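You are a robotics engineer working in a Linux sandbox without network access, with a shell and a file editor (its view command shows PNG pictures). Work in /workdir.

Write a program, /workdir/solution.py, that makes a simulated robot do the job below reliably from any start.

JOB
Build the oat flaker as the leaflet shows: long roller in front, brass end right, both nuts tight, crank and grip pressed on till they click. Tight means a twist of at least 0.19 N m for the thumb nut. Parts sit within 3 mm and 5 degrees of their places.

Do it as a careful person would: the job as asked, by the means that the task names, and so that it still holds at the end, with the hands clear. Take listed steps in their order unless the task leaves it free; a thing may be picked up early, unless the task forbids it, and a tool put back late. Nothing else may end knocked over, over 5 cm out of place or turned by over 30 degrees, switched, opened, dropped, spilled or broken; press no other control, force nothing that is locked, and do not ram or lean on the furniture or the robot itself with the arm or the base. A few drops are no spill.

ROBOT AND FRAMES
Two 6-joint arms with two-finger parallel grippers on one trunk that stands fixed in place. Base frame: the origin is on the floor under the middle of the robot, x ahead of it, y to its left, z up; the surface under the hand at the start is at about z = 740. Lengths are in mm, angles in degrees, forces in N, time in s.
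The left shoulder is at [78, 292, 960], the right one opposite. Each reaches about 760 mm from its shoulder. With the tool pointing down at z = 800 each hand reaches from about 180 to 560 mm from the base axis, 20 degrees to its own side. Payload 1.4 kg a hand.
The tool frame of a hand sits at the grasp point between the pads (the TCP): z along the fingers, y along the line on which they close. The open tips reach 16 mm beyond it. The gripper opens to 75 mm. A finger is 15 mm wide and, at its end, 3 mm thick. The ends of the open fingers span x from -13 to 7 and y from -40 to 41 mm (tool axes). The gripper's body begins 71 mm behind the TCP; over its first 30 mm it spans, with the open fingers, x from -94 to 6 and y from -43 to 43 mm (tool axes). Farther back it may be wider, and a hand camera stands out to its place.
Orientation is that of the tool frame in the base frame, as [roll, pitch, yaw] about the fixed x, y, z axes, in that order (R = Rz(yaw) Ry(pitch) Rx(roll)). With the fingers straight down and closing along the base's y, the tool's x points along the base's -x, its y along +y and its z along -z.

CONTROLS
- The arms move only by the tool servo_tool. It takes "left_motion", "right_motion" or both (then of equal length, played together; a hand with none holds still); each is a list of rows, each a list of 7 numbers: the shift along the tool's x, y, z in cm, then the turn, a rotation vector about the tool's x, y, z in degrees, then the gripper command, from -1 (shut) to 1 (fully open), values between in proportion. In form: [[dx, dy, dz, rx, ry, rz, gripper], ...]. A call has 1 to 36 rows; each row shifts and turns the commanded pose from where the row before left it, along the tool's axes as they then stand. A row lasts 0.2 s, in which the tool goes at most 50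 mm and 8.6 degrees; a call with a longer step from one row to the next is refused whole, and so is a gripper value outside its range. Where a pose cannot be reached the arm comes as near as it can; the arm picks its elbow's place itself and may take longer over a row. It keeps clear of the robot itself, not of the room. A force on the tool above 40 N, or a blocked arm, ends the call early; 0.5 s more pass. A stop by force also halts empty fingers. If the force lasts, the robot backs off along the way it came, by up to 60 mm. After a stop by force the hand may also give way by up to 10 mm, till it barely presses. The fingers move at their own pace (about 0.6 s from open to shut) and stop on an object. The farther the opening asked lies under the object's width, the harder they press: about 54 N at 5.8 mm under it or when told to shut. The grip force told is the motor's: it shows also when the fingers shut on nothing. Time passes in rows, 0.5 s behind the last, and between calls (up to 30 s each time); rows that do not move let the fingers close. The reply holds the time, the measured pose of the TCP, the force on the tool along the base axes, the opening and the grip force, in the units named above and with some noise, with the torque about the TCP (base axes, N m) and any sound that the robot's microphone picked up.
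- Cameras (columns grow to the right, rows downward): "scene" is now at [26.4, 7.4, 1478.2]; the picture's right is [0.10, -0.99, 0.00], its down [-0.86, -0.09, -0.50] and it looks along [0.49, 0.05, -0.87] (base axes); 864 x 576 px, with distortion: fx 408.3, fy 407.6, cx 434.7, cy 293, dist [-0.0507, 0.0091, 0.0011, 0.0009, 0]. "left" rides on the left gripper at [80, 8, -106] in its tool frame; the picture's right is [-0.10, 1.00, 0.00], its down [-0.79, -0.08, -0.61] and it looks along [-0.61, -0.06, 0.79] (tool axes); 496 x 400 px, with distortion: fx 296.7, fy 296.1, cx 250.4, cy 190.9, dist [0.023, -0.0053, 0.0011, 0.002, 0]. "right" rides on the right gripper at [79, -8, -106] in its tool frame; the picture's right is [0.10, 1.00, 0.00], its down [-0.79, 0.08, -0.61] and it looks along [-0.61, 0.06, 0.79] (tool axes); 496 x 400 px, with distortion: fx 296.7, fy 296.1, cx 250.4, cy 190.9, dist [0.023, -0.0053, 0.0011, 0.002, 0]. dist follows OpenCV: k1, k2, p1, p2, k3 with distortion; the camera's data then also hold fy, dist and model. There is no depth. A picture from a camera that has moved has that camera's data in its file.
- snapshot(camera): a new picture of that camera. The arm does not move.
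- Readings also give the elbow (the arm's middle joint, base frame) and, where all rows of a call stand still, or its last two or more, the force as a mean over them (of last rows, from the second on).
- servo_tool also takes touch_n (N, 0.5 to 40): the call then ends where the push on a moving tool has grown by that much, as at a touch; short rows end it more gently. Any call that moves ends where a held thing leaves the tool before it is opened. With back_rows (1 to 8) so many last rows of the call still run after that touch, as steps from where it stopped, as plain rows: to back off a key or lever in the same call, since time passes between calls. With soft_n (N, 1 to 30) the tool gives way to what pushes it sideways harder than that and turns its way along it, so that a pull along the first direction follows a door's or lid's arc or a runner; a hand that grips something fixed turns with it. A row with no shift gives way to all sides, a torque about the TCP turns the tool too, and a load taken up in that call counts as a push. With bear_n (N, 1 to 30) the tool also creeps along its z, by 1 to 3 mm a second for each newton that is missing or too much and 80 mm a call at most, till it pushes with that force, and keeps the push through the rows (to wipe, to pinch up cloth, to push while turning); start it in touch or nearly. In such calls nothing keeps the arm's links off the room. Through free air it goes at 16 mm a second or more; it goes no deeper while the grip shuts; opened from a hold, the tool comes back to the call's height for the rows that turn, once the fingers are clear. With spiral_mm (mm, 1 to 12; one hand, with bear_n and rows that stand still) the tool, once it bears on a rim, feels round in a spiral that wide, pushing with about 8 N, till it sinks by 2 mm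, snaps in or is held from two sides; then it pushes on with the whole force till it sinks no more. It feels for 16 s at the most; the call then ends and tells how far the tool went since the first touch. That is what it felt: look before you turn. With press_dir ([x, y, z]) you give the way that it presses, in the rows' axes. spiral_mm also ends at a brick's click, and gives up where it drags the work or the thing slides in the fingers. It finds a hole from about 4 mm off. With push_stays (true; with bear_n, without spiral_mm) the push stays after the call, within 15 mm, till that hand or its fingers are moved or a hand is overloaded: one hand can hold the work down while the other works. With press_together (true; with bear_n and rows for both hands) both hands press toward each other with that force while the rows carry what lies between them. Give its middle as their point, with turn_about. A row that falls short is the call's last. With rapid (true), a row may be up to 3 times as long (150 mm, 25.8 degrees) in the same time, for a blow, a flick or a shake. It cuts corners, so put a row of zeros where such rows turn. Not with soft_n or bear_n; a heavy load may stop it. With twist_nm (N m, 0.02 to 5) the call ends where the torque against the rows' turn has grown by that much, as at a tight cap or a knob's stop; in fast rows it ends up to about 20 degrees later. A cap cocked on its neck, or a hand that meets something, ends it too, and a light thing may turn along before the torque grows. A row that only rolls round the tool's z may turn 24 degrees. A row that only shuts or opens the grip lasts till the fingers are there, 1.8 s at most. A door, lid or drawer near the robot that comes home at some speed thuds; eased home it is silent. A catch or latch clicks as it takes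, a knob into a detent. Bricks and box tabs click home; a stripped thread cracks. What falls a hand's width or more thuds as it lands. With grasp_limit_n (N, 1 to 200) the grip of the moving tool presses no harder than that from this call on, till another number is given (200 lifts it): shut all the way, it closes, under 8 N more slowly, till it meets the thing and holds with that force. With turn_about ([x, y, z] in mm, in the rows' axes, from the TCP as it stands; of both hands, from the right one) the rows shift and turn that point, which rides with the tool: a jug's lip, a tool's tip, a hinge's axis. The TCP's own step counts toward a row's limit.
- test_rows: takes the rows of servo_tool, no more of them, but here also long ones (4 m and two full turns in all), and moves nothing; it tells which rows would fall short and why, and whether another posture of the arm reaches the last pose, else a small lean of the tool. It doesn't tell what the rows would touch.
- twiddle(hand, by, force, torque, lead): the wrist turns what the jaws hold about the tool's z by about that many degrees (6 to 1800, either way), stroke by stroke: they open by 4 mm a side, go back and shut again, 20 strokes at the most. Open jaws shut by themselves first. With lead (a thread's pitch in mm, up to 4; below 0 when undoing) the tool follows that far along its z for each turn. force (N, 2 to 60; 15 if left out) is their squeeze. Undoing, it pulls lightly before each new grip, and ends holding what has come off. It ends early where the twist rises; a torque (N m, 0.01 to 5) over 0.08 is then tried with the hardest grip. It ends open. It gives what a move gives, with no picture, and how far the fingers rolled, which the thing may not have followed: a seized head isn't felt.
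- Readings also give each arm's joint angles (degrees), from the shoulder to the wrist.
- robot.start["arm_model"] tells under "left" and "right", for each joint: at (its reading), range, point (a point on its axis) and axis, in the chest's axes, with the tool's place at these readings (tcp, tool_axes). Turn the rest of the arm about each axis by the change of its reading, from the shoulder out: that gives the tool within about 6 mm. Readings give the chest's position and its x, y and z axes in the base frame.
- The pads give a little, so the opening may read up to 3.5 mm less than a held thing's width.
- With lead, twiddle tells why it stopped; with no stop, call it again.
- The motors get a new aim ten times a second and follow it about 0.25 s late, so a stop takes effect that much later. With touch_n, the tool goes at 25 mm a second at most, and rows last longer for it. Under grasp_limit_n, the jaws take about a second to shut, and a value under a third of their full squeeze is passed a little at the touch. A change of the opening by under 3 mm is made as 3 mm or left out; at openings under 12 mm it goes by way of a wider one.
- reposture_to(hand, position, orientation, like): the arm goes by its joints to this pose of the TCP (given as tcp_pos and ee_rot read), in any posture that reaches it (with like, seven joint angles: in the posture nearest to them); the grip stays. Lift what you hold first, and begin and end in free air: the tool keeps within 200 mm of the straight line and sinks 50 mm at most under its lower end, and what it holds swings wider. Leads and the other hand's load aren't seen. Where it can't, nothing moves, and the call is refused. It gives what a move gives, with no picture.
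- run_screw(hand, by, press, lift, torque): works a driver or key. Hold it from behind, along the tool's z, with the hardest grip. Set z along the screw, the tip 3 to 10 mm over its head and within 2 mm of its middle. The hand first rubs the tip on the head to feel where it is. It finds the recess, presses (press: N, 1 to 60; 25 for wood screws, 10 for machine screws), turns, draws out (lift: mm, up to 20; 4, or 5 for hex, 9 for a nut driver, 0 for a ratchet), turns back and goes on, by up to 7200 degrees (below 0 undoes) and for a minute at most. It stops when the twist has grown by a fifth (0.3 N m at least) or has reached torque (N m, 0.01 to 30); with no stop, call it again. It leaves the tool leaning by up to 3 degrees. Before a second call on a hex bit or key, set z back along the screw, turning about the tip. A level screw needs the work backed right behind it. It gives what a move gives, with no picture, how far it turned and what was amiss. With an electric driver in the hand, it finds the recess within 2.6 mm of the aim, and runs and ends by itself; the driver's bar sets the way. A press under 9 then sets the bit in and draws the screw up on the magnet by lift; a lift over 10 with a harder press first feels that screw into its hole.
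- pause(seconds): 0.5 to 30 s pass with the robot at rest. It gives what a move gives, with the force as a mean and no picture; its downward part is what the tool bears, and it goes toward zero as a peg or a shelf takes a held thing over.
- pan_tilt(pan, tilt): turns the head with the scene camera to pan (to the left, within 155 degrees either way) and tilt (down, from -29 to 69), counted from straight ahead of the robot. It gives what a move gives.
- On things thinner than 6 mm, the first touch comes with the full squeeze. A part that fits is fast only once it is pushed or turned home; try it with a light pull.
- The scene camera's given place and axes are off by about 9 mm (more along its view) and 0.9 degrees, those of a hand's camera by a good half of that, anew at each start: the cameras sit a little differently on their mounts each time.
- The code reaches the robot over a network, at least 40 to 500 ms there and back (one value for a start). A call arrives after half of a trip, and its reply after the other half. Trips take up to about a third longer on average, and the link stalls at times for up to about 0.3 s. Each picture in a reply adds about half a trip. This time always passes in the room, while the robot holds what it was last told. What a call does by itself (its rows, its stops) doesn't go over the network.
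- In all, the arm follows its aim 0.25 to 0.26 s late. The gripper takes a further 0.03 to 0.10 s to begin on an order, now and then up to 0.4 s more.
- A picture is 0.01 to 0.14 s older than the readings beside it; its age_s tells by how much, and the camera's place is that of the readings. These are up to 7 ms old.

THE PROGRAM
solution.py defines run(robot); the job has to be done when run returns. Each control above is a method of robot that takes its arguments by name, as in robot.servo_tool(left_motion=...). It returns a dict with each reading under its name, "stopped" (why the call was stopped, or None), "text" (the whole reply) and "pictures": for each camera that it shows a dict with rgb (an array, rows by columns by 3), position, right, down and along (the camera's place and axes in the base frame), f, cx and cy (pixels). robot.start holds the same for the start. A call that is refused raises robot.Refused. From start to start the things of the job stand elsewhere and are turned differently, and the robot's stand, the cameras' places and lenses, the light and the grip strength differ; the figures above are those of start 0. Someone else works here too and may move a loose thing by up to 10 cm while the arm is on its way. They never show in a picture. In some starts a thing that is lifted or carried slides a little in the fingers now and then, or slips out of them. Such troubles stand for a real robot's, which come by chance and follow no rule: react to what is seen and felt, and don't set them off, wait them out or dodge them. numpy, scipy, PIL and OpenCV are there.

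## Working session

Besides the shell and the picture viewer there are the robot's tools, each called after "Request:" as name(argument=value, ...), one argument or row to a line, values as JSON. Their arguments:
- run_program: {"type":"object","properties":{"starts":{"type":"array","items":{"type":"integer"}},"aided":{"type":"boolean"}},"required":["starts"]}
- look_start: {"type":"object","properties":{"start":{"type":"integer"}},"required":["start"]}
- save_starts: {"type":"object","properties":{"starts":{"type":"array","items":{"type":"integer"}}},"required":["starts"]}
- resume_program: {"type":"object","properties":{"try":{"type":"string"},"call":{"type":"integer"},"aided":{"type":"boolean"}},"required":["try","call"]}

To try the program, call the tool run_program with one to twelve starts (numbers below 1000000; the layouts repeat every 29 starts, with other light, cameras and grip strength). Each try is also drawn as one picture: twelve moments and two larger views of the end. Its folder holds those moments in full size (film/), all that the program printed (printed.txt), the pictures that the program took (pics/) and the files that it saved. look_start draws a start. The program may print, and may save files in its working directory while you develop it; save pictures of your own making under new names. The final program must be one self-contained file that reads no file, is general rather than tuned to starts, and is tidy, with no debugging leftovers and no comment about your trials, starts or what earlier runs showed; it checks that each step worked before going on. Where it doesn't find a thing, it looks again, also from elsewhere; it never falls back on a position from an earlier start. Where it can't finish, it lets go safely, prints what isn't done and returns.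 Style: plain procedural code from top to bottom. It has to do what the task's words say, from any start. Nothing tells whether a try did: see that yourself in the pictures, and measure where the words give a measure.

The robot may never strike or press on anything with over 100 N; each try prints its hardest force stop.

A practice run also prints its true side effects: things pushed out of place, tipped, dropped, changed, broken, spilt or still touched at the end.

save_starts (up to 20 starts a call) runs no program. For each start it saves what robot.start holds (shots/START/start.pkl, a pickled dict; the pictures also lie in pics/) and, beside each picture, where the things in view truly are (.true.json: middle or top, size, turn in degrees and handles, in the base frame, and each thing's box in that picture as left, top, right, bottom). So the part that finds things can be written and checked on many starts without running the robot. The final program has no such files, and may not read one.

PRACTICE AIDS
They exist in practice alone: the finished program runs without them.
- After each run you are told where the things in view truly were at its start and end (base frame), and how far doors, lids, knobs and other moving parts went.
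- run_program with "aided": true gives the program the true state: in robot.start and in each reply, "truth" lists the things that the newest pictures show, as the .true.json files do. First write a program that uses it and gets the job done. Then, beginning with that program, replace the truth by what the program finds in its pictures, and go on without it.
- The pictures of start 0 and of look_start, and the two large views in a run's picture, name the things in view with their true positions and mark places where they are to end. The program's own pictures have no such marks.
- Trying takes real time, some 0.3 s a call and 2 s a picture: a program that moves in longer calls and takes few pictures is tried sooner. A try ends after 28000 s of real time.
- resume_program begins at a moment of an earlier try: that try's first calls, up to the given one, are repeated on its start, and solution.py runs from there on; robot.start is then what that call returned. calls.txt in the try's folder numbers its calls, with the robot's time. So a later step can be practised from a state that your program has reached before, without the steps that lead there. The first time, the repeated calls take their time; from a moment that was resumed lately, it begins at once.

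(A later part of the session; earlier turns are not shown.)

Request:
run_program(
  starts=[175,176,178,180,183,187,188,189,190,192,193,195],
  aided=false,
)

```text
start 175: the program ran to its end; ended at 2701 s after 1083 calls; force stops 0; side effects: none; picture: runs/027_start175/film.png
truly, at the start (base frame, mm): flaker base middle [527.0, 81.0, 815.0], turned -92.0 degrees; flaker cheek middle [564.0, 213.0, 792.0], turned -88.0 degrees; bearing keeper middle [710.0, 431.0, 752.0], turned 138.0 degrees; bronze bearing middle [473.0, 227.0, 755.0], turned 40.0 degrees; bronze bearing middle [355.0, 204.0, 755.0], turned 157.0 degrees; flaker cheek middle [566.0, 291.0, 792.0], turned -63.0 degrees; bearing keeper middle [578.0, 463.0, 752.0], turned 42.0 degrees; bronze bearing middle [363.0, 63.0, 755.0], turned 137.0 degrees; bronze bearing middle [377.0, -42.0, 755.0], turned 4.0 degrees; long roller middle [353.0, 321.0, 768.0], turned -175.0 degrees; short roller middle [421.0, 340.0, 768.0], turned -175.0 degrees; flaker deck middle [584.0, -134.0, 744.0], turned -82.0 degrees; flaker hopper middle [563.0, -275.0, 784.0], turned -101.0 degrees; flaker hopper lid middle [428.0, -293.0, 757.0], turned -25.0 degrees; flake box middle [430.0, -161.0, 762.0], turned -92.0 degrees; thumb nut middle [370.0, -2.0, 748.0], turned -91.0 degrees
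truly, at the end (base frame, mm): flaker base middle [400.0, 49.0, 815.0], turned -91.0 degrees; flaker cheek middle [400.0, 94.0, 806.0], turned -92.0 degrees; bearing keeper middle [399.0, 4.0, 858.0], turned 89.0 degrees; flaker cheek middle [398.0, 4.0, 806.0], turned -92.0 degrees; bearing keeper middle [401.0, 94.0, 858.0], turned 89.0 degrees; bronze bearing middle [382.0, 95.0, 844.0], turned 88.0 degrees; bronze bearing middle [380.0, 5.0, 844.0], turned -92.0 degrees; long roller middle [381.0, 38.0, 841.0], turned 178.0 degrees; short roller middle [418.0, 49.0, 841.0], turned 179.0 degrees; flaker deck middle [400.0, 49.0, 875.0], turned -92.0 degrees; flaker hopper middle [400.0, 49.0, 915.0], turned -92.0 degrees; flaker hopper lid middle [399.0, 49.0, 969.0], turned 88.0 degrees; flake box middle [391.0, 49.0, 782.0], turned -91.0 degrees; thumb nut middle [399.0, 4.0, 887.0], turned -106.0 degrees; thumb nut middle [401.0, 94.0, 887.0], turned -165.0 degrees; crank arm middle [377.0, -49.0, 811.0], turned 178.0 degrees
nut 1: tight, at a twist of 0.33 N m
nut 2: tight, at a twist of 0.36 N m
crank: clicked home
grip: clicked home
done

start 176: the program ran to its end; ended at 2388 s after 1016 calls; force stops 0; side effects: none; picture: runs/027_start176/film.png
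truly, at the start (base frame, mm): flaker base middle [560.0, 26.0, 815.0], turned -101.0 degrees; flaker cheek middle [533.0, 169.0, 792.0], turned -89.0 degrees; bearing keeper middle [617.0, 292.0, 752.0], turned 92.0 degrees; bronze bearing middle [350.0, 118.0, 755.0], turned -26.0 degrees; bronze bearing middle [558.0, 336.0, 755.0], turned 126.0 degrees; flaker cheek middle [594.0, 208.0, 792.0], turned -89.0 degrees; bearing keeper middle [525.0, 414.0, 752.0], turned 55.0 degrees; bronze bearing middle [423.0, 131.0, 755.0], turned 121.0 degrees; bronze bearing middle [307.0, 269.0, 755.0], turned 12.0 degrees; long roller middle [379.0, 269.0, 768.0], turned 174.0 degrees; short roller middle [450.0, 275.0, 768.0], turned 174.0 degrees; flaker deck middle [583.0, -181.0, 744.0], turned -82.0 degrees; flaker hopper lid middle [461.0, -474.0, 757.0], turned 98.0 degrees; flake box middle [439.0, -191.0, 762.0], turned 85.0 degrees; thumb nut middle [350.0, 36.0, 748.0], turned 61.0 degrees; thumb nut middle [407.0, -17.0, 748.0], turned 82.0 degrees
truly, at the end (base frame, mm): flaker base middle [411.0, -14.0, 815.0], turned -95.0 degrees; flaker cheek middle [415.0, 31.0, 806.0], turned -95.0 degrees; bearing keeper middle [415.0, 31.0, 858.0], turned 85.0 degrees; bronze bearing middle [434.0, 30.0, 844.0], turned -95.0 degrees; bronze bearing middle [397.0, 33.0, 844.0], turned 85.0 degrees; flaker cheek middle [407.0, -58.0, 806.0], turned -95.0 degrees; bearing keeper middle [407.0, -59.0, 858.0], turned 85.0 degrees; bronze bearing middle [426.0, -60.0, 844.0], turned 85.0 degrees; long roller middle [392.0, -23.0, 841.0], turned 175.0 degrees; short roller middle [430.0, -17.0, 841.0], turned -5.0 degrees; flaker deck middle [411.0, -14.0, 875.0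], turned -94.0 degrees; flaker hopper middle [411.0, -14.0, 915.0], turned -95.0 degrees; flaker hopper lid middle [411.0, -14.0, 969.0], turned 85.0 degrees; flake box middle [403.0, -12.0, 782.0], turned -95.0 degrees; thumb nut middle [415.0, 31.0, 887.0], turned 15.0 degrees; thumb nut middle [407.0, -59.0, 887.0], turned 65.0 degrees
nut 2: tight, at a twist of 0.39 N m
nut 1: tight, at a twist of 0.36 N m
crank: the crank is not to be seen on its shaft
crank: clicked home
grip: clicked home
done

start 178: the program ran to its end; ended at 2440 s after 951 calls; force stops 0; side effects: none; picture: runs/027_start178/film.png
truly, at the start (base frame, mm): flaker base middle [525.0, 0.0, 815.0], turned -90.0 degrees; flaker cheek middle [576.0, 165.0, 792.0], turned -99.0 degrees; bearing keeper middle [678.0, 357.0, 752.0], turned -137.0 degrees; bronze bearing middle [648.0, -84.0, 755.0], turned 21.0 degrees; bronze bearing middle [562.0, 327.0, 755.0], turned -63.0 degrees; flaker cheek middle [563.0, 254.0, 792.0], turned -67.0 degrees; bearing keeper middle [641.0, 54.0, 752.0], turned 14.0 degrees; bronze bearing middle [400.0, 160.0, 755.0], turned 36.0 degrees; bronze bearing middle [461.0, 139.0, 755.0], turned -144.0 degrees; long roller middle [394.0, 291.0, 768.0], turned -179.0 degrees; short roller middle [463.0, 305.0, 768.0], turned -179.0 degrees; flaker deck middle [601.0, -223.0, 744.0], turned -97.0 degrees; flaker hopper middle [639.0, -417.0, 784.0], turned 76.0 degrees; flaker hopper lid middle [449.0, -379.0, 757.0], turned -77.0 degrees; flake box middle [432.0, -173.0, 762.0], turned 83.0 degrees; thumb nut middle [402.0, 98.0, 748.0], turned 166.0 degrees
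truly, at the end (base frame, mm): flaker base middle [410.0, 7.0, 815.0], turned -92.0 degrees; flaker cheek middle [411.0, 52.0, 806.0], turned -92.0 degrees; bearing keeper middle [407.0, -39.0, 858.0], turned -92.0 degrees; bronze bearing middle [389.0, -38.0, 844.0], turned 88.0 degrees; bronze bearing middle [393.0, 53.0, 844.0], turned -92.0 degrees; flaker cheek middle [408.0, -38.0, 806.0], turned -92.0 degrees; bearing keeper middle [412.0, 51.0, 858.0], turned 88.0 degrees; long roller middle [391.0, -3.0, 841.0], turned 178.0 degrees; short roller middle [428.0, 8.0, 841.0], turned 177.0 degrees; flaker deck middle [410.0, 7.0, 875.0], turned -92.0 degrees; flaker hopper middle [410.0, 7.0, 915.0], turned 88.0 degrees; flaker hopper lid middle [410.0, 6.0, 969.0], turned -92.0 degrees; flake box middle [401.0, 8.0, 782.0], turned -92.0 degrees; thumb nut middle [412.0, 52.0, 887.0], turned 154.0 degrees; thumb nut middle [408.0, -38.0, 887.0], turned -137.0 degrees; crank arm middle [386.0, -90.0, 811.0], turned 177.0 degrees
base: the grip was not where it had been seen
nut 1: tight, at a twist of 0.33 N m
nut 2: tight, at a twist of 0.37 N m
crank: clicked home
grip: no place to look from
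grip: clicked home
done

start 180: the program ran to its end; ended at 2452 s after 1045 calls; force stops 0; side effects: none; picture: runs/027_start180/film.png
truly, at the start (base frame, mm): flaker base middle [527.0, 138.0, 815.0], turned -89.0 degrees; flaker cheek middle [618.0, 265.0, 792.0], turned -96.0 degrees; bearing keeper middle [565.0, 326.0, 752.0], turned 76.0 degrees; bronze bearing middle [412.0, 166.0, 755.0], turned 130.0 degrees; bronze bearing middle [642.0, 73.0, 755.0], turned -120.0 degrees; flaker cheek middle [591.0, 410.0, 792.0], turned -74.0 degrees; bearing keeper middle [387.0, 497.0, 752.0], turned 48.0 degrees; bronze bearing middle [351.0, -5.0, 755.0], turned -177.0 degrees; bronze bearing middle [323.0, 242.0, 755.0], turned 49.0 degrees; long roller middle [401.0, 329.0, 768.0], turned -180.0 degrees; short roller middle [471.0, 343.0, 768.0], turned -180.0 degrees; flaker deck middle [631.0, -43.0, 744.0], turned -93.0 degrees; flaker hopper middle [701.0, -201.0, 784.0], turned -49.0 degrees; flaker hopper lid middle [501.0, -246.0, 757.0], turned -79.0 degrees; flake box middle [456.0, -126.0, 762.0], turned -95.0 degrees; thumb nut middle [378.0, 107.0, 748.0], turned 39.0 degrees
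truly, at the end (base frame, mm): flaker base middle [424.0, 85.0, 815.0], turned -94.0 degrees; flaker cheek middle [426.0, 130.0, 806.0], turned -93.0 degrees; bearing keeper middle [426.0, 131.0, 858.0], turned 86.0 degrees; bronze bearing middle [402.0, 42.0, 844.0], turned 86.0 degrees; bronze bearing middle [408.0, 132.0, 844.0], turned -94.0 degrees; flaker cheek middle [420.0, 40.0, 806.0], turned -94.0 degrees; bearing keeper middle [421.0, 40.0, 858.0], turned 86.0 degrees; long roller middle [404.0, 75.0, 841.0], turned 176.0 degrees; short roller middle [442.0, 86.0, 841.0], turned 176.0 degrees; flaker deck middle [424.0, 86.0, 875.0], turned -93.0 degrees; flaker hopper middle [423.0, 86.0, 915.0], turned -93.0 degrees; flaker hopper lid middle [423.0, 86.0, 969.0], turned -93.0 degrees; flake box middle [415.0, 86.0, 782.0], turned -94.0 degrees; thumb nut middle [421.0, 40.0, 887.0], turned -139.0 degrees; crank arm middle [397.0, -11.0, 811.0], turned 176.0 degrees; crank grip middle [394.0, -32.0, 779.0], turned -5.0 degrees
nut 1: tight, at a twist of 0.34 N m
nut 2: tight, at a twist of 0.35 N m
crank: clicked home
grip: clicked home
lid: stopped in row 6 (right hand): the held thing left the tool; the commanded pose is now the measured one
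done

start 183: the program ran to its end; ended at 2658 s after 1023 calls; force stops 0; side effects: none; picture: runs/027_start183/film.png
truly, at the start (base frame, mm): flaker base middle [525.0, 50.0, 815.0], turned -90.0 degrees; flaker cheek middle [536.0, 194.0, 792.0], turned -78.0 degrees; bronze bearing middle [473.0, -80.0, 755.0], turned -154.0 degrees; bronze bearing middle [390.0, 159.0, 755.0], turned -37.0 degrees; flaker cheek middle [564.0, 266.0, 792.0], turned -88.0 degrees; bearing keeper middle [622.0, 450.0, 752.0], turned 3.0 degrees; bronze bearing middle [338.0, 173.0, 755.0], turned -46.0 degrees; bronze bearing middle [630.0, 100.0, 755.0], turned -120.0 degrees; long roller middle [381.0, 307.0, 768.0], turned 180.0 degrees; short roller middle [451.0, 320.0, 768.0], turned 180.0 degrees; flaker deck middle [594.0, -121.0, 744.0], turned -95.0 degrees; flaker hopper middle [681.0, -314.0, 784.0], turned -21.0 degrees; flaker hopper lid middle [512.0, -339.0, 757.0], turned -78.0 degrees; flake box middle [437.0, -191.0, 762.0], turned 105.0 degrees; thumb nut middle [374.0, 71.0, 748.0], turned -117.0 degrees; thumb nut middle [405.0, -8.0, 748.0], turned -166.0 degrees
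truly, at the end (base frame, mm): flaker base middle [384.0, 40.0, 815.0], turned -93.0 degrees; flaker cheek middle [386.0, 85.0, 806.0], turned -93.0 degrees; bearing keeper middle [387.0, 85.0, 858.0], turned 86.0 degrees; bronze bearing middle [363.0, -4.0, 844.0], turned -93.0 degrees; flaker cheek middle [381.0, -5.0, 806.0], turned -93.0 degrees; bearing keeper middle [382.0, -5.0, 858.0], turned -94.0 degrees; bronze bearing middle [368.0, 86.0, 844.0], turned -93.0 degrees; long roller middle [365.0, 30.0, 841.0], turned 177.0 degrees; short roller middle [403.0, 41.0, 841.0], turned 177.0 degrees; flaker deck middle [384.0, 40.0, 875.0], turned -94.0 degrees; flaker hopper middle [384.0, 40.0, 915.0], turned 87.0 degrees; flaker hopper lid middle [384.0, 40.0, 969.0], turned -93.0 degrees; flake box middle [375.0, 40.0, 782.0], turned -93.0 degrees; thumb nut middle [381.0, -5.0, 887.0], turned -179.0 degrees; crank arm middle [358.0, -57.0, 811.0], turned 177.0 degrees; crank grip middle [355.0, -77.0, 779.0], turned -3.0 degrees
nut 1: tight, at a twist of 0.33 N m
nut 2: tight, at a twist of 0.36 N m
crank: clicked home
grip: clicked home
box: a pose was out of reach
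done

start 187: the program ran to its end; ended at 2361 s after 979 calls; force stops 0; side effects: none; picture: runs/027_start187/film.png
truly, at the start (base frame, mm): flaker base middle [563.0, -9.0, 815.0], turned -80.0 degrees; flaker cheek middle [611.0, 167.0, 792.0], turned -102.0 degrees; bearing keeper middle [581.0, 295.0, 752.0], turned -78.0 degrees; bronze bearing middle [373.0, -102.0, 755.0], turned -73.0 degrees; bronze bearing middle [431.0, 9.0, 755.0], turned -107.0 degrees; flaker cheek middle [663.0, 224.0, 792.0], turned -77.0 degrees; bearing keeper middle [766.0, 393.0, 752.0], turned -74.0 degrees; bronze bearing middle [477.0, 143.0, 755.0], turned 94.0 degrees; bronze bearing middle [512.0, 391.0, 755.0], turned 12.0 degrees; long roller middle [412.0, 269.0, 768.0], turned 175.0 degrees; short roller middle [483.0, 276.0, 768.0], turned 175.0 degrees; flaker deck middle [638.0, -215.0, 744.0], turned 12.0 degrees; flaker hopper middle [687.0, -418.0, 784.0], turned 26.0 degrees; flaker hopper lid middle [513.0, -364.0, 757.0], turned 138.0 degrees; flake box middle [480.0, -239.0, 762.0], turned -93.0 degrees; thumb nut middle [386.0, -2.0, 748.0], turned -83.0 degrees
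truly, at the end (base frame, mm): flaker base middle [416.0, 49.0, 815.0], turned -94.0 degrees; flaker cheek middle [419.0, 94.0, 806.0], turned -94.0 degrees; bearing keeper middle [420.0, 93.0, 858.0], turned -94.0 degrees; flaker cheek middle [413.0, 4.0, 806.0], turned -94.0 degrees; bearing keeper middle [413.0, 4.0, 858.0], turned -93.0 degrees; bronze bearing middle [394.0, 5.0, 844.0], turned 86.0 degrees; long roller middle [397.0, 39.0, 841.0], turned 176.0 degrees; short roller middle [434.0, 49.0, 841.0], turned 176.0 degrees; flaker deck middle [417.0, 49.0, 875.0], turned 86.0 degrees; flaker hopper middle [417.0, 49.0, 915.0], turned 86.0 degrees; flaker hopper lid middle [417.0, 50.0, 969.0], turned -94.0 degrees; flake box middle [408.0, 48.0, 782.0], turned -94.0 degrees; thumb nut middle [419.0, 94.0, 887.0], turned -37.0 degrees; thumb nut middle [413.0, 4.0, 887.0], turned -82.0 degrees; crank arm middle [391.0, -47.0, 811.0], turned 175.0 degrees; crank grip middle [389.0, -68.0, 779.0], turned -5.0 degrees
bearing: stopped in row 4 (right hand): the held thing left the tool; the commanded pose is now the measured one
nut 2: tight, at a twist of 0.33 N m
nut: stopped in row 11 (right hand): the held thing left the tool; the commanded pose is now the measured one
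nut 1: tight, at a twist of 0.36 N m
crank: clicked home
grip: clicked home
done

start 188: the program ran to its end; ended at 2564 s after 948 calls; force stops 0; side effects: none; picture: runs/027_start188/film.png
truly, at the start (base frame, mm): flaker base middle [522.0, 93.0, 815.0], turned -77.0 degrees; flaker cheek middle [519.0, 265.0, 792.0], turned -83.0 degrees; bearing keeper middle [516.0, 553.0, 752.0], turned -134.0 degrees; bronze bearing middle [371.0, 185.0, 755.0], turned 78.0 degrees; bronze bearing middle [401.0, 123.0, 755.0], turned 140.0 degrees; flaker cheek middle [524.0, 316.0, 792.0], turned -80.0 degrees; bearing keeper middle [515.0, 385.0, 752.0], turned -61.0 degrees; bronze bearing middle [391.0, -79.0, 755.0], turned 117.0 degrees; bronze bearing middle [287.0, 215.0, 755.0], turned 71.0 degrees; long roller middle [343.0, 358.0, 768.0], turned -176.0 degrees; short roller middle [412.0, 375.0, 768.0], turned -176.0 degrees; flaker deck middle [557.0, -112.0, 744.0], turned -95.0 degrees; flaker hopper middle [696.0, -220.0, 784.0], turned 3.0 degrees; flaker hopper lid middle [456.0, -363.0, 757.0], turned 0.0 degrees; flake box middle [400.0, -258.0, 762.0], turned -90.0 degrees; thumb nut middle [287.0, 70.0, 748.0], turned -90.0 degrees
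truly, at the end (base frame, mm): flaker base middle [402.0, 92.0, 815.0], turned -91.0 degrees; flaker cheek middle [403.0, 138.0, 806.0], turned -91.0 degrees; bearing keeper middle [401.0, 47.0, 858.0], turned -91.0 degrees; bronze bearing middle [385.0, 138.0, 844.0], turned 89.0 degrees; flaker cheek middle [401.0, 47.0, 806.0], turned -91.0 degrees; bearing keeper middle [403.0, 137.0, 858.0], turned -91.0 degrees; bronze bearing middle [383.0, 48.0, 844.0], turned -91.0 degrees; long roller middle [384.0, 82.0, 841.0], turned 179.0 degrees; short roller middle [421.0, 93.0, 841.0], turned -1.0 degrees; flaker deck middle [402.0, 93.0, 875.0], turned -91.0 degrees; flaker hopper middle [402.0, 93.0, 915.0], turned 88.0 degrees; flaker hopper lid middle [403.0, 93.0, 969.0], turned 88.0 degrees; flake box middle [394.0, 93.0, 782.0], turned -91.0 degrees; thumb nut middle [401.0, 47.0, 887.0], turned -11.0 degrees; crank arm middle [381.0, -5.0, 811.0], turned 178.0 degrees; crank grip middle [380.0, -26.0, 779.0], turned -1.0 degrees
nut 1: tight, at a twist of 0.33 N m
nut 2: tight, at a twist of 0.34 N m
crank: clicked home
grip: clicked home
done

start 189: the program ran to its end; ended at 2963 s after 1076 calls; force stops 0; side effects: none; picture: runs/027_start189/film.png
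truly, at the start (base frame, mm): flaker base middle [559.0, 139.0, 815.0], turned -87.0 degrees; flaker cheek middle [528.0, 290.0, 792.0], turned -58.0 degrees; bronze bearing middle [686.0, 276.0, 755.0], turned -94.0 degrees; bronze bearing middle [370.0, 255.0, 755.0], turned -26.0 degrees; flaker cheek middle [665.0, 372.0, 792.0], turned -91.0 degrees; bearing keeper middle [672.0, 507.0, 752.0], turned 90.0 degrees; bronze bearing middle [396.0, -36.0, 755.0], turned 140.0 degrees; bronze bearing middle [441.0, 193.0, 755.0], turned 47.0 degrees; long roller middle [420.0, 443.0, 768.0], turned -174.0 degrees; short roller middle [489.0, 463.0, 768.0], turned -174.0 degrees; flaker deck middle [646.0, -34.0, 744.0], turned -92.0 degrees; flaker hopper middle [626.0, -193.0, 784.0], turned 4.0 degrees; flaker hopper lid middle [503.0, -319.0, 757.0], turned -146.0 degrees; flake box middle [496.0, -66.0, 762.0], turned -93.0 degrees; thumb nut middle [385.0, 101.0, 748.0], turned -96.0 degrees; thumb nut middle [406.0, 45.0, 748.0], turned -86.0 degrees
truly, at the end (base frame, mm): flaker base middle [410.0, 98.0, 815.0], turned -89.0 degrees; flaker cheek middle [410.0, 143.0, 806.0], turned -90.0 degrees; bearing keeper middle [409.0, 143.0, 858.0], turned -90.0 degrees; bronze bearing middle [392.0, 53.0, 844.0], turned -89.0 degrees; flaker cheek middle [410.0, 53.0, 806.0], turned -90.0 degrees; bearing keeper middle [410.0, 53.0, 858.0], turned 91.0 degrees; bronze bearing middle [391.0, 144.0, 844.0], turned 90.0 degrees; long roller middle [392.0, 87.0, 841.0], turned -180.0 degrees; short roller middle [429.0, 99.0, 841.0], turned 0.0 degrees; flaker deck middle [410.0, 98.0, 875.0], turned -89.0 degrees; flaker hopper middle [410.0, 97.0, 915.0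], turned 91.0 degrees; flaker hopper lid middle [410.0, 97.0, 969.0], turned -90.0 degrees; flake box middle [401.0, 97.0, 782.0], turned -90.0 degrees; thumb nut middle [410.0, 53.0, 887.0], turned 161.0 degrees; crank arm middle [393.0, 0.0, 811.0], turned 1.0 degrees; crank grip middle [394.0, -20.0, 779.0], turned -180.0 degrees
bearing: the bearing 1 does not sit in its place
nut 2: tight, at a twist of 0.36 N m
nut 1: tight, at a twist of 0.34 N m
crank: clicked home
grip: clicked home
box: the left hand met something
done

start 190: the program ran to its end; ended at 2574 s after 1045 calls; force stops 0; side effects: none; picture: runs/027_start190/film.png
truly, at the start (base frame, mm): flaker base middle [564.0, 19.0, 815.0], turned -94.0 degrees; flaker cheek middle [550.0, 184.0, 792.0], turned -87.0 degrees; bearing keeper middle [655.0, 420.0, 752.0], turned 27.0 degrees; bronze bearing middle [395.0, 75.0, 755.0], turned 87.0 degrees; bronze bearing middle [391.0, 11.0, 755.0], turned -87.0 degrees; flaker cheek middle [580.0, 220.0, 792.0], turned -90.0 degrees; bearing keeper middle [572.0, 329.0, 752.0], turned 5.0 degrees; bronze bearing middle [439.0, 122.0, 755.0], turned 40.0 degrees; bronze bearing middle [362.0, 184.0, 755.0], turned 102.0 degrees; long roller middle [386.0, 302.0, 768.0], turned -178.0 degrees; short roller middle [456.0, 318.0, 768.0], turned -178.0 degrees; flaker deck middle [596.0, -169.0, 744.0], turned 6.0 degrees; flaker hopper middle [709.0, -393.0, 784.0], turned 95.0 degrees; flaker hopper lid middle [453.0, -340.0, 757.0], turned 115.0 degrees; flake box middle [385.0, -214.0, 762.0], turned -79.0 degrees; thumb nut middle [499.0, -154.0, 748.0], turned -74.0 degrees
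truly, at the end (base frame, mm): flaker base middle [410.0, 56.0, 815.0], turned -95.0 degrees; flaker cheek middle [414.0, 100.0, 806.0], turned -95.0 degrees; bearing keeper middle [407.0, 11.0, 858.0], turned 85.0 degrees; flaker cheek middle [406.0, 11.0, 806.0], turned -95.0 degrees; bearing keeper middle [414.0, 100.0, 858.0], turned 85.0 degrees; bronze bearing middle [388.0, 12.0, 844.0], turned 85.0 degrees; long roller middle [391.0, 46.0, 841.0], turned 175.0 degrees; short roller middle [429.0, 56.0, 841.0], turned 175.0 degrees; flaker deck middle [410.0, 56.0, 875.0], turned 85.0 degrees; flaker hopper middle [410.0, 57.0, 915.0], turned 85.0 degrees; flaker hopper lid middle [411.0, 56.0, 969.0], turned 85.0 degrees; flake box middle [402.0, 57.0, 782.0], turned -95.0 degrees; thumb nut middle [406.0, 11.0, 887.0], turned -61.0 degrees; thumb nut middle [414.0, 100.0, 887.0], turned -110.0 degrees; crank arm middle [382.0, -41.0, 811.0], turned 175.0 degrees; crank grip middle [378.0, -61.0, 779.0], turned 175.0 degrees
keeper: a pose was out of reach
nut 1: tight, at a twist of 0.34 N m
nut 2: tight, at a twist of 0.34 N m
crank: clicked home
grip: clicked home
done

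start 192: the program ran to its end; ended at 1640 s after 733 calls; force stops 0; side effects: none; picture: runs/027_start192/film.png
truly, at the start (base frame, mm): flaker base middle [561.0, 149.0, 815.0], turned -84.0 degrees; flaker cheek middle [582.0, 324.0, 792.0], turned -81.0 degrees; bearing keeper middle [384.0, 417.0, 752.0], turned -3.0 degrees; bronze bearing middle [389.0, -91.0, 755.0], turned -109.0 degrees; bronze bearing middle [394.0, 170.0, 755.0], turned -172.0 degrees; flaker cheek middle [639.0, 409.0, 792.0], turned -75.0 degrees; bearing keeper middle [745.0, 534.0, 752.0], turned 7.0 degrees; bronze bearing middle [394.0, 5.0, 755.0], turned 40.0 degrees; bronze bearing middle [416.0, 217.0, 755.0], turned 150.0 degrees; long roller middle [448.0, 461.0, 768.0], turned -179.0 degrees; short roller middle [518.0, 475.0, 768.0], turned -179.0 degrees; flaker deck middle [662.0, -63.0, 744.0], turned -98.0 degrees; flaker hopper middle [737.0, -235.0, 784.0], turned 140.0 degrees; flaker hopper lid middle [503.0, -189.0, 757.0], turned -92.0 degrees; flake box middle [499.0, -58.0, 762.0], turned -99.0 degrees; thumb nut middle [445.0, 146.0, 748.0], turned -102.0 degrees
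truly, at the end (base frame, mm): flaker base middle [410.0, 101.0, 815.0], turned -89.0 degrees; flaker cheek middle [409.0, 146.0, 806.0], turned -89.0 degrees; bearing keeper middle [409.0, 145.0, 858.0], turned -89.0 degrees; bronze bearing middle [428.0, 56.0, 844.0], turned -89.0 degrees; bronze bearing middle [391.0, 146.0, 844.0], turned -89.0 degrees; flaker cheek middle [410.0, 56.0, 806.0], turned -89.0 degrees; bearing keeper middle [473.0, 638.0, 749.0], turned -169.0 degrees; bronze bearing middle [392.0, 55.0, 844.0], turned -89.0 degrees; bronze bearing middle [428.0, 146.0, 844.0], turned 91.0 degrees; long roller middle [391.0, 88.0, 841.0], turned 1.0 degrees; short roller middle [428.0, 103.0, 841.0], turned 1.0 degrees; flaker deck middle [662.0, -63.0, 744.0], turned -98.0 degrees; flaker hopper middle [737.0, -235.0, 784.0], turned 140.0 degrees; flaker hopper lid middle [503.0, -189.0, 757.0], turned -92.0 degrees; flake box middle [499.0, -58.0, 762.0], turned -99.0 degrees; thumb nut middle [479.0, 342.0, 748.0], turned -72.0 degrees
keeper: a pose was out of reach
keeper: a pose was out of reach
keeper: a pose was out of reach
keeper: a pose was out of reach
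keeper: a pose was out of reach
keeper: a pose was out of reach
keeper: a pose was out of reach
keeper: a pose was out of reach
keeper: a pose was out of reach
keeper: a pose was out of reach
keeper: a pose was out of reach
keeper: a pose was out of reach
keeper: a pose was out of reach
keeper: a pose was out of reach
not done: keeper, deck, nut, nut, crank, grip, hopper, lid, box

start 193: the program ran to its end; ended at 2197 s after 933 calls; force stops 0; side effects: none; picture: runs/027_start193/film.png
truly, at the start (base frame, mm): flaker base middle [515.0, 113.0, 815.0], turned -92.0 degrees; flaker cheek middle [558.0, 272.0, 792.0], turned -86.0 degrees; bearing keeper middle [725.0, 301.0, 752.0], turned -63.0 degrees; bronze bearing middle [483.0, -28.0, 755.0], turned 175.0 degrees; bronze bearing middle [370.0, 326.0, 755.0], turned 42.0 degrees; flaker cheek middle [594.0, 310.0, 792.0], turned -90.0 degrees; bearing keeper middle [700.0, 440.0, 752.0], turned 147.0 degrees; bronze bearing middle [327.0, -44.0, 755.0], turned 78.0 degrees; bronze bearing middle [617.0, 45.0, 755.0], turned -107.0 degrees; long roller middle [435.0, 411.0, 768.0], turned -180.0 degrees; short roller middle [505.0, 425.0, 768.0], turned -180.0 degrees; flaker deck middle [616.0, -57.0, 744.0], turned -91.0 degrees; flaker hopper middle [645.0, -318.0, 784.0], turned 23.0 degrees; flaker hopper lid middle [499.0, -316.0, 757.0], turned -33.0 degrees; flake box middle [395.0, -124.0, 762.0], turned -104.0 degrees; thumb nut middle [364.0, 62.0, 748.0], turned -61.0 degrees
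truly, at the end (base frame, mm): flaker base middle [411.0, 75.0, 815.0], turned -93.0 degrees; flaker cheek middle [413.0, 120.0, 806.0], turned -93.0 degrees; bearing keeper middle [413.0, 120.0, 858.0], turned -94.0 degrees; bronze bearing middle [395.0, 121.0, 844.0], turned 87.0 degrees; flaker cheek middle [408.0, 30.0, 806.0], turned -94.0 degrees; bearing keeper middle [408.0, 29.0, 858.0], turned 87.0 degrees; bronze bearing middle [390.0, 31.0, 844.0], turned -93.0 degrees; long roller middle [391.0, 65.0, 841.0], turned 177.0 degrees; short roller middle [429.0, 74.0, 841.0], turned -3.0 degrees; flaker deck middle [411.0, 75.0, 875.0], turned -93.0 degrees; flaker hopper middle [411.0, 75.0, 915.0], turned 87.0 degrees; flaker hopper lid middle [411.0, 76.0, 969.0], turned 87.0 degrees; flake box middle [402.0, 75.0, 782.0], turned -93.0 degrees; thumb nut middle [408.0, 30.0, 887.0], turned 177.0 degrees; crank arm middle [385.0, -22.0, 811.0], turned 176.0 degrees; crank grip middle [382.0, -42.0, 779.0], turned -4.0 degrees
nut 2: tight, at a twist of 0.34 N m
nut 1: tight, at a twist of 0.34 N m
crank: clicked home
grip: clicked home
done

start 195: the program ran to its end; ended at 2471 s after 945 calls; force stops 0; side effects: none; picture: runs/027_start195/film.png
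truly, at the start (base frame, mm): flaker base middle [514.0, 108.0, 815.0], turned -102.0 degrees; flaker cheek middle [552.0, 252.0, 792.0], turned -90.0 degrees; bearing keeper middle [490.0, 466.0, 752.0], turned -92.0 degrees; bronze bearing middle [313.0, -55.0, 755.0], turned 41.0 degrees; bronze bearing middle [256.0, 385.0, 755.0], turned 86.0 degrees; flaker cheek middle [584.0, 296.0, 792.0], turned -101.0 degrees; bearing keeper middle [555.0, 393.0, 752.0], turned -44.0 degrees; bronze bearing middle [343.0, 199.0, 755.0], turned -96.0 degrees; bronze bearing middle [493.0, 306.0, 755.0], turned 140.0 degrees; long roller middle [307.0, 361.0, 768.0], turned 179.0 degrees; short roller middle [377.0, 373.0, 768.0], turned 179.0 degrees; flaker deck middle [474.0, -131.0, 744.0], turned -85.0 degrees; flaker hopper middle [628.0, -260.0, 784.0], turned -135.0 degrees; flaker hopper lid middle [409.0, -334.0, 757.0], turned 178.0 degrees; flake box middle [325.0, -141.0, 762.0], turned 90.0 degrees; thumb nut middle [293.0, 112.0, 748.0], turned -140.0 degrees
truly, at the end (base frame, mm): flaker base middle [415.0, 59.0, 815.0], turned -95.0 degrees; flaker cheek middle [419.0, 104.0, 806.0], turned -95.0 degrees; bearing keeper middle [412.0, 15.0, 858.0], turned -95.0 degrees; bronze bearing middle [393.0, 16.0, 844.0], turned -95.0 degrees; flaker cheek middle [412.0, 14.0, 806.0], turned -95.0 degrees; bearing keeper middle [419.0, 104.0, 858.0], turned -95.0 degrees; bronze bearing middle [400.0, 106.0, 844.0], turned 85.0 degrees; long roller middle [396.0, 50.0, 841.0], turned -5.0 degrees; short roller middle [434.0, 57.0, 841.0], turned 175.0 degrees; flaker deck middle [415.0, 60.0, 875.0], turned -95.0 degrees; flaker hopper middle [415.0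, 59.0, 915.0], turned -95.0 degrees; flaker hopper lid middle [415.0, 59.0, 969.0], turned -95.0 degrees; flake box middle [407.0, 59.0, 782.0], turned -95.0 degrees; thumb nut middle [411.0, 14.0, 887.0], turned -66.0 degrees; crank arm middle [390.0, -37.0, 811.0], turned -4.0 degrees; crank grip middle [389.0, -57.0, 779.0], turned 175.0 degrees
nut: stopped in row 5 (left hand): the held thing left the tool; the commanded pose is now the measured one
nut 1: tight, at a twist of 0.35 N m
nut 2: tight, at a twist of 0.36 N m
crank: clicked home
grip: no place to look from
grip: clicked home
done
```

```bash
cd /workdir; ls runs/027_start192 | head; grep -n -i "reach" runs/027_start192/calls.txt | cut -c1-420 | head -20; tail -5 runs/027_start192/calls.txt | cut -c1-400
```

```text
calls.txt
film
film.png
pics
printed.txt
solution.py
729 1631.2 s servo_tool
730 1633.4 s servo_tool
731 1634.2 s servo_tool
732 1635.2 s servo_tool
733 1640.4 s servo_tool
```

View /workdir/runs/027_start192/film.png

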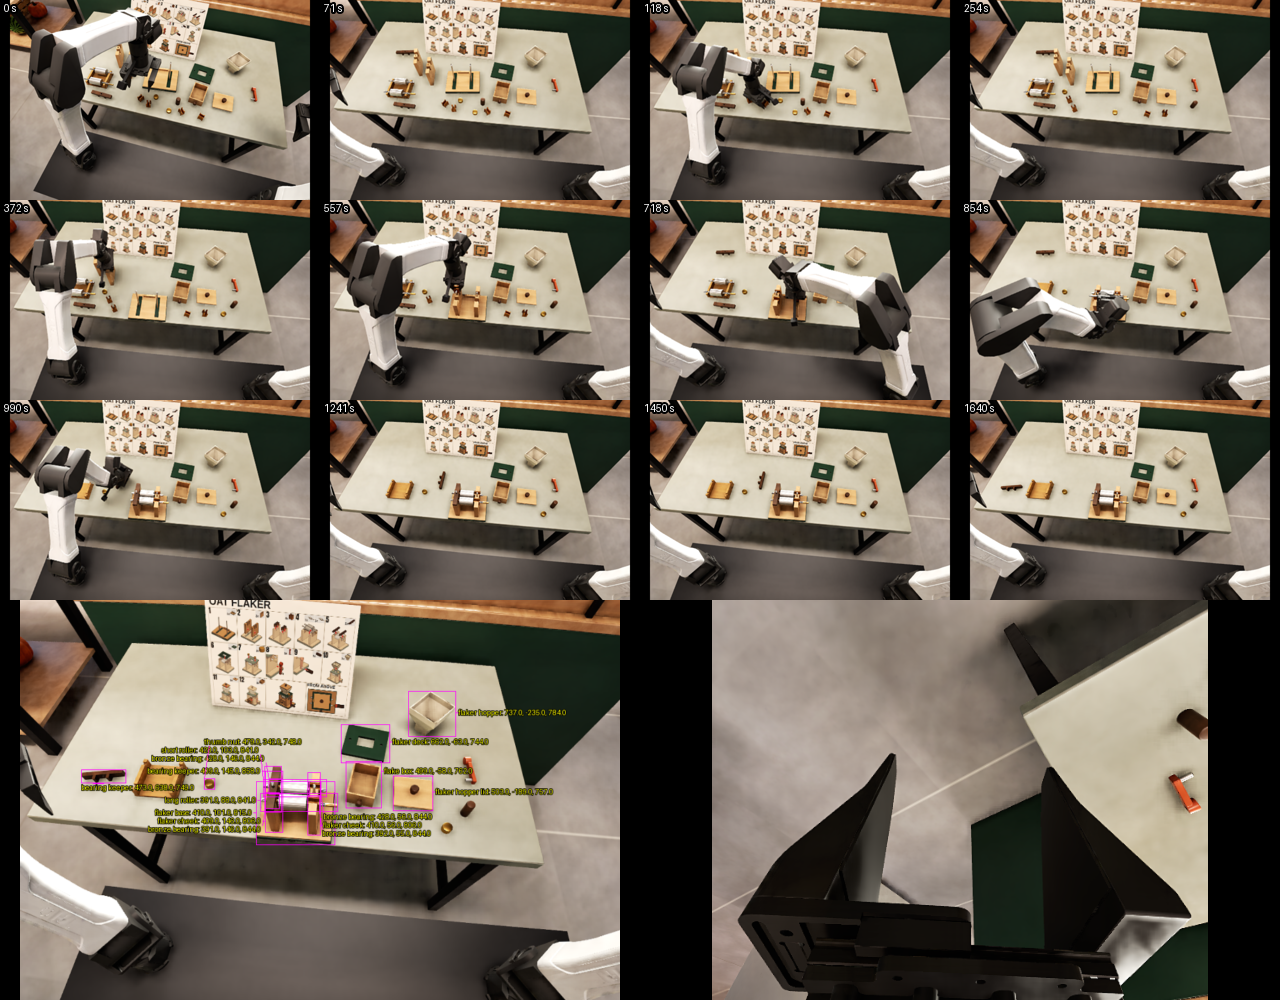

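View /workdir/runs/027_start176/film.png

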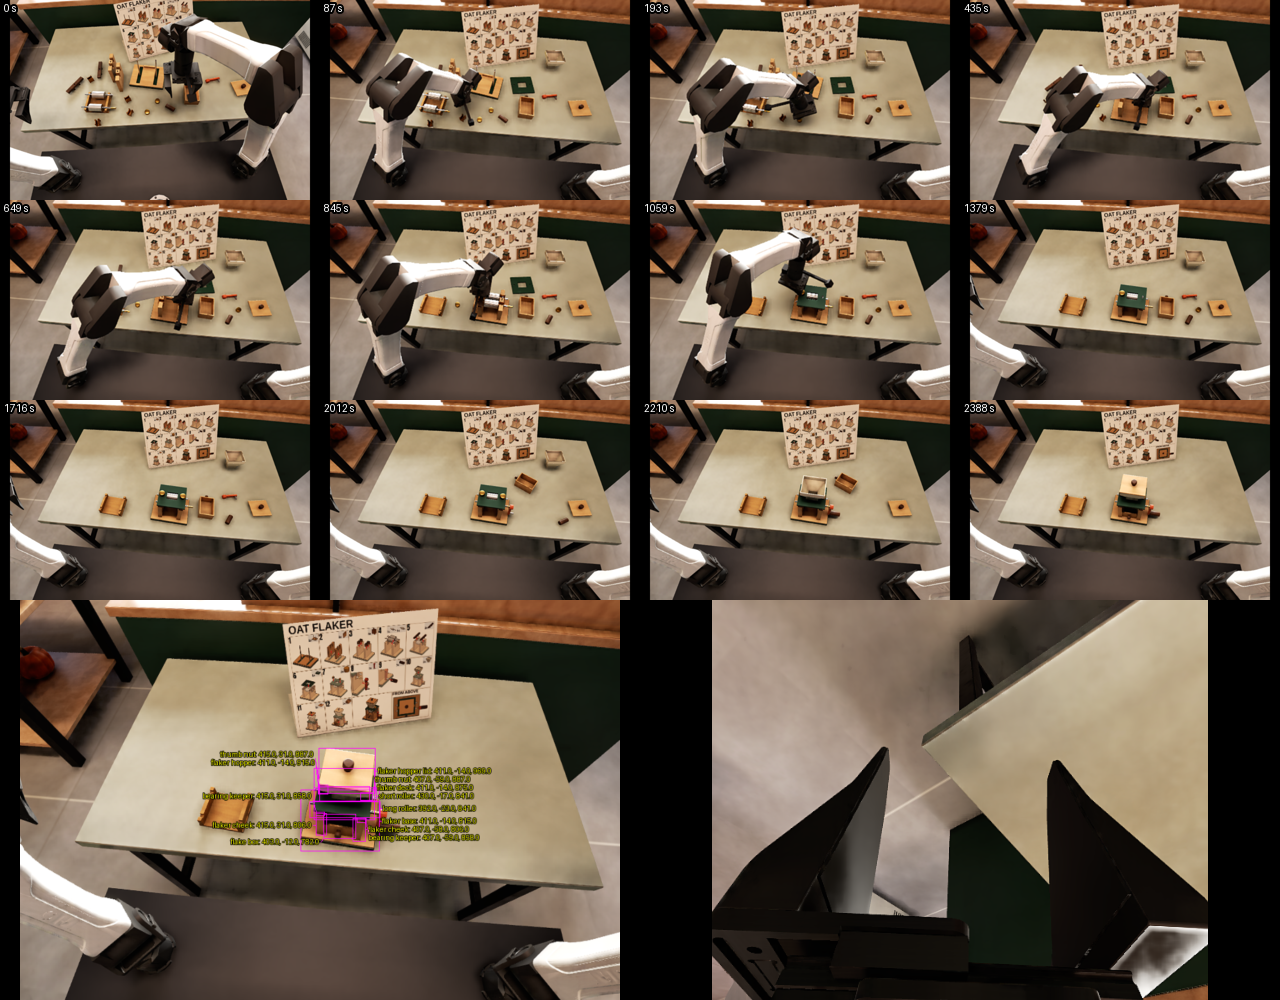

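```bash
cd /workdir && R=runs/027_start192; ls $R/pics | wc -l; ls $R/pics | tail -100 | grep png | tr '\n' ' '; echo; awk '$2>960' $R/calls.txt | awk '{printf "%s:%s:%s ", $1,$2,substr($4,1,3)}'; echo; cat $R/pics/$(ls $R/pics | grep json | tail -1)
```

```text
442
608_left.png 612_left.png 617_left.png 619_scene.png 621_left.png 624_left.png 630_left.png 632_left.png 636_left.png 641_left.png 643_scene.png 645_left.png 648_left.png 652_left.png 654_left.png 659_left.png 664_left.png 666_scene.png 668_left.png 671_left.png 676_left.png 678_left.png 683_left.png 689_left.png 691_scene.png 693_left.png 696_left.png 701_left.png 703_left.png 708_left.png 713_left.png 715_scene.png 717_left.png 720_left.png 726_left.png 728_left.png 731_left.png 736_left.png 738_scene.png 740_left.png 743_left.png 748_left.png 750_left.png 754_left.png 759_left.png 761_scene.png 763_left.png 765_left.png 769_left.png 771_left.png 
420:962.9:ser 421:963.0:sna 422:966.2:ser 423:968.4:ser 424:970.6:ser 425:972.4:ser 426:972.4:sna 427:977.2:ser 428:977.3:sna 429:978.1:sna 430:982.6:ser 431:982.6:sna 432:986.0:ser 433:986.1:sna 434:989.7:ser 435:992.5:ser 436:993.8:ser 437:995.4:ser 438:995.4:sna 439:1002.7:ser 440:1002.8:sna 441:1006.4:ser 442:1009.1:ser 443:1010.9:ser 444:1012.3:ser 445:1018.4:ser 446:1018.4:sna 447:1021.9:ser 448:1024.1:ser 449:1025.5:ser 450:1027.2:ser 451:1027.2:sna 452:1031.4:ser 453:1031.4:sna 454:1036.3:ser 455:1036.3:sna 456:1039.9:ser 457:1042.7:ser 458:1042.7:sna 459:1046.3:ser 460:1049.1:ser 461:1050.5:ser 462:1052.0:ser 463:1053.0:ser 464:1053.0:sna 465:1059.9:ser 466:1060.0:sna 467:1063.6:ser 468:1065.2:ser 469:1066.3:ser 470:1072.5:ser 471:1072.5:sna 472:1076.2:ser 473:1079.0:ser 474:1081.3:ser 475:1083.1:ser 476:1084.9:ser 477:1085.0:sna 478:1089.0:ser 479:1089.1:sna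 480:1094.1:ser 481:1094.2:sna 482:1097.7:ser 483:1100.5:ser 484:1100.5:sna 485:1104.2:ser 486:1105.5:ser 487:1107.1:ser 488:1108.0:ser 489:1108.1:sna 490:1115.0:ser 491:1115.0:sna 492:1118.6:ser 493:1119.8:ser 494:1120.9:ser 495:1127.0:ser 496:1127.0:sna 497:1130.5:ser 498:1133.3:ser 499:1135.5:ser 500:1136.8:ser 501:1138.6:ser 502:1138.6:sna 503:1142.8:ser 504:1142.8:sna 505:1148.0:ser 506:1148.0:sna 507:1151.5:ser 508:1151.5:sna 509:1155.2:ser 510:1157.9:ser 511:1159.3:ser 512:1160.8:ser 513:1161.8:ser 514:1161.9:sna 515:1168.5:ser 516:1168.6:sna 517:1171.0:ser 518:1172.2:ser 519:1178.1:ser 520:1178.1:sna 521:1181.5:ser 522:1184.2:ser 523:1186.4:ser 524:1187.7:ser 525:1189.5:ser 526:1189.5:sna 527:1193.6:ser 528:1193.7:sna 529:1198.7:ser 530:1198.7:sna 531:1202.3:ser 532:1205.1:ser 533:1205.1:sna 534:1208.7:ser 535:1210.1:ser 536:1211.7:ser 537:1211.7:sna 538:1218.8:ser 539:1218.8:sna 540:1220.7:ser 541:1221.8:ser 542:1228.0:ser 543:1228.1:sna 544:1231.5:ser 545:1233.7:ser 546:1235.0:ser 547:1236.8:ser 548:1236.8:sna 549:1240.9:ser 550:1241.0:sna 551:1245.7:ser 552:1245.7:sna 553:1249.3:ser 554:1252.1:ser 555:1252.1:sna 556:1255.7:ser 557:1258.5:ser 558:1259.8:ser 559:1261.4:ser 560:1262.4:ser 561:1262.4:sna 562:1269.4:ser 563:1269.4:sna 564:1273.0:ser 565:1273.8:ser 566:1279.9:ser 567:1280.0:sna 568:1283.6:ser 569:1285.8:ser 570:1287.2:ser 571:1289.0:ser 572:1289.0:sna 573:1293.1:ser 574:1293.2:sna 575:1298.1:ser 576:1298.1:sna 577:1301.7:ser 578:1304.4:ser 579:1304.5:sna 580:1308.1:ser 581:1310.9:ser 582:1312.2:ser 583:1313.8:ser 584:1314.8:ser 585:1314.8:sna 586:1321.7:ser 587:1321.8:sna 588:1323.8:ser 589:1325.0:ser 590:1331.3:ser 591:1331.4:sna 592:1334.8:ser 593:1337.0:ser 594:1338.3:ser 595:1340.3:ser 596:1340.3:sna 597:1344.4:ser 598:1344.4:sna 599:1349.3:ser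 600:1349.4:sna 601:1353.0:ser 602:1355.8:ser 603:1355.8:sna 604:1359.4:ser 605:1360.8:ser 606:1362.4:ser 607:1362.4:sna 608:1369.2:ser 609:1369.3:sna 610:1372.9:ser 611:1373.8:ser 612:1375.0:ser 613:1381.2:ser 614:1381.2:sna 615:1384.5:ser 616:1386.7:ser 617:1388.1:ser 618:1389.8:ser 619:1389.9:sna 620:1394.0:ser 621:1394.0:sna 622:1399.0:ser 623:1399.1:sna 624:1402.5:ser 625:1405.2:ser 626:1405.3:sna 627:1408.9:ser 628:1411.6:ser 629:1413.0:ser 630:1414.5:ser 631:1414.6:sna 632:1421.5:ser 633:1421.5:sna 634:1424.9:ser 635:1426.4:ser 636:1427.6:ser 637:1433.8:ser 638:1433.8:sna 639:1437.4:ser 640:1440.2:ser 641:1442.5:ser 642:1443.9:ser 643:1445.7:ser 644:1445.7:sna 645:1449.8:ser 646:1449.8:sna 647:1454.8:ser 648:1454.9:sna 649:1458.5:ser 650:1461.2:ser 651:1461.3:sna 652:1464.9:ser 653:1466.2:ser 654:1467.8:ser 655:1468.8:ser 656:1468.8:sna 657:1475.7:ser 658:1475.7:sna 659:1479.4:ser 660:1480.4:ser 661:1481.4:ser 662:1487.5:ser 663:1487.5:sna 664:1490.9:ser 665:1493.1:ser 666:1494.4:ser 667:1496.2:ser 668:1496.2:sna 669:1500.3:ser 670:1500.4:sna 671:1505.1:ser 672:1505.2:sna 673:1508.8:ser 674:1511.6:ser 675:1511.6:sna 676:1515.2:ser 677:1518.0:ser 678:1519.3:ser 679:1520.9:ser 680:1521.8:ser 681:1521.9:sna 682:1528.8:ser 683:1528.8:sna 684:1530.1:ser 685:1536.2:ser 686:1536.3:sna 687:1539.8:ser 688:1542.0:ser 689:1543.3:ser 690:1545.1:ser 691:1545.1:sna 692:1549.2:ser 693:1549.3:sna 694:1554.1:ser 695:1554.1:sna 696:1557.7:ser 697:1560.4:ser 698:1560.5:sna 699:1564.1:ser 700:1566.8:ser 701:1568.2:ser 702:1569.8:ser 703:1569.8:sna 704:1577.0:ser 705:1577.0:sna 706:1580.7:ser 707:1581.6:ser 708:1587.8:ser 709:1587.8:sna 710:1591.2:ser 711:1593.4:ser 712:1594.8:ser 713:1596.5:ser 714:1596.6:sna 715:1600.7:ser 716:1600.7:sna 717:1605.7:ser 718:1605.8:sna 719:1609.2:ser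 720:1609.2:sna 721:1612.8:ser 722:1614.2:ser 723:1615.7:ser 724:1615.8:sna 725:1622.6:ser 726:1622.7:sna 727:1626.3:ser 728:1629.0:ser 729:1631.2:ser 730:1633.4:ser 731:1634.2:ser 732:1635.2:ser 733:1640.4:ser 
{"position": [445.2, 483.0, 837.1], "right": [-0.0721, -0.2572, -0.9636], "down": [-0.9907, 0.1297, 0.0396], "along": [0.1149, 0.9576, -0.2642], "f": 296.7, "cx": 250.4, "cy": 190.9, "fy": 296.1, "dist": [0.023, -0.0053, 0.0011, 0.002, 0], "model": "radial", "age_s": 0.112}
```

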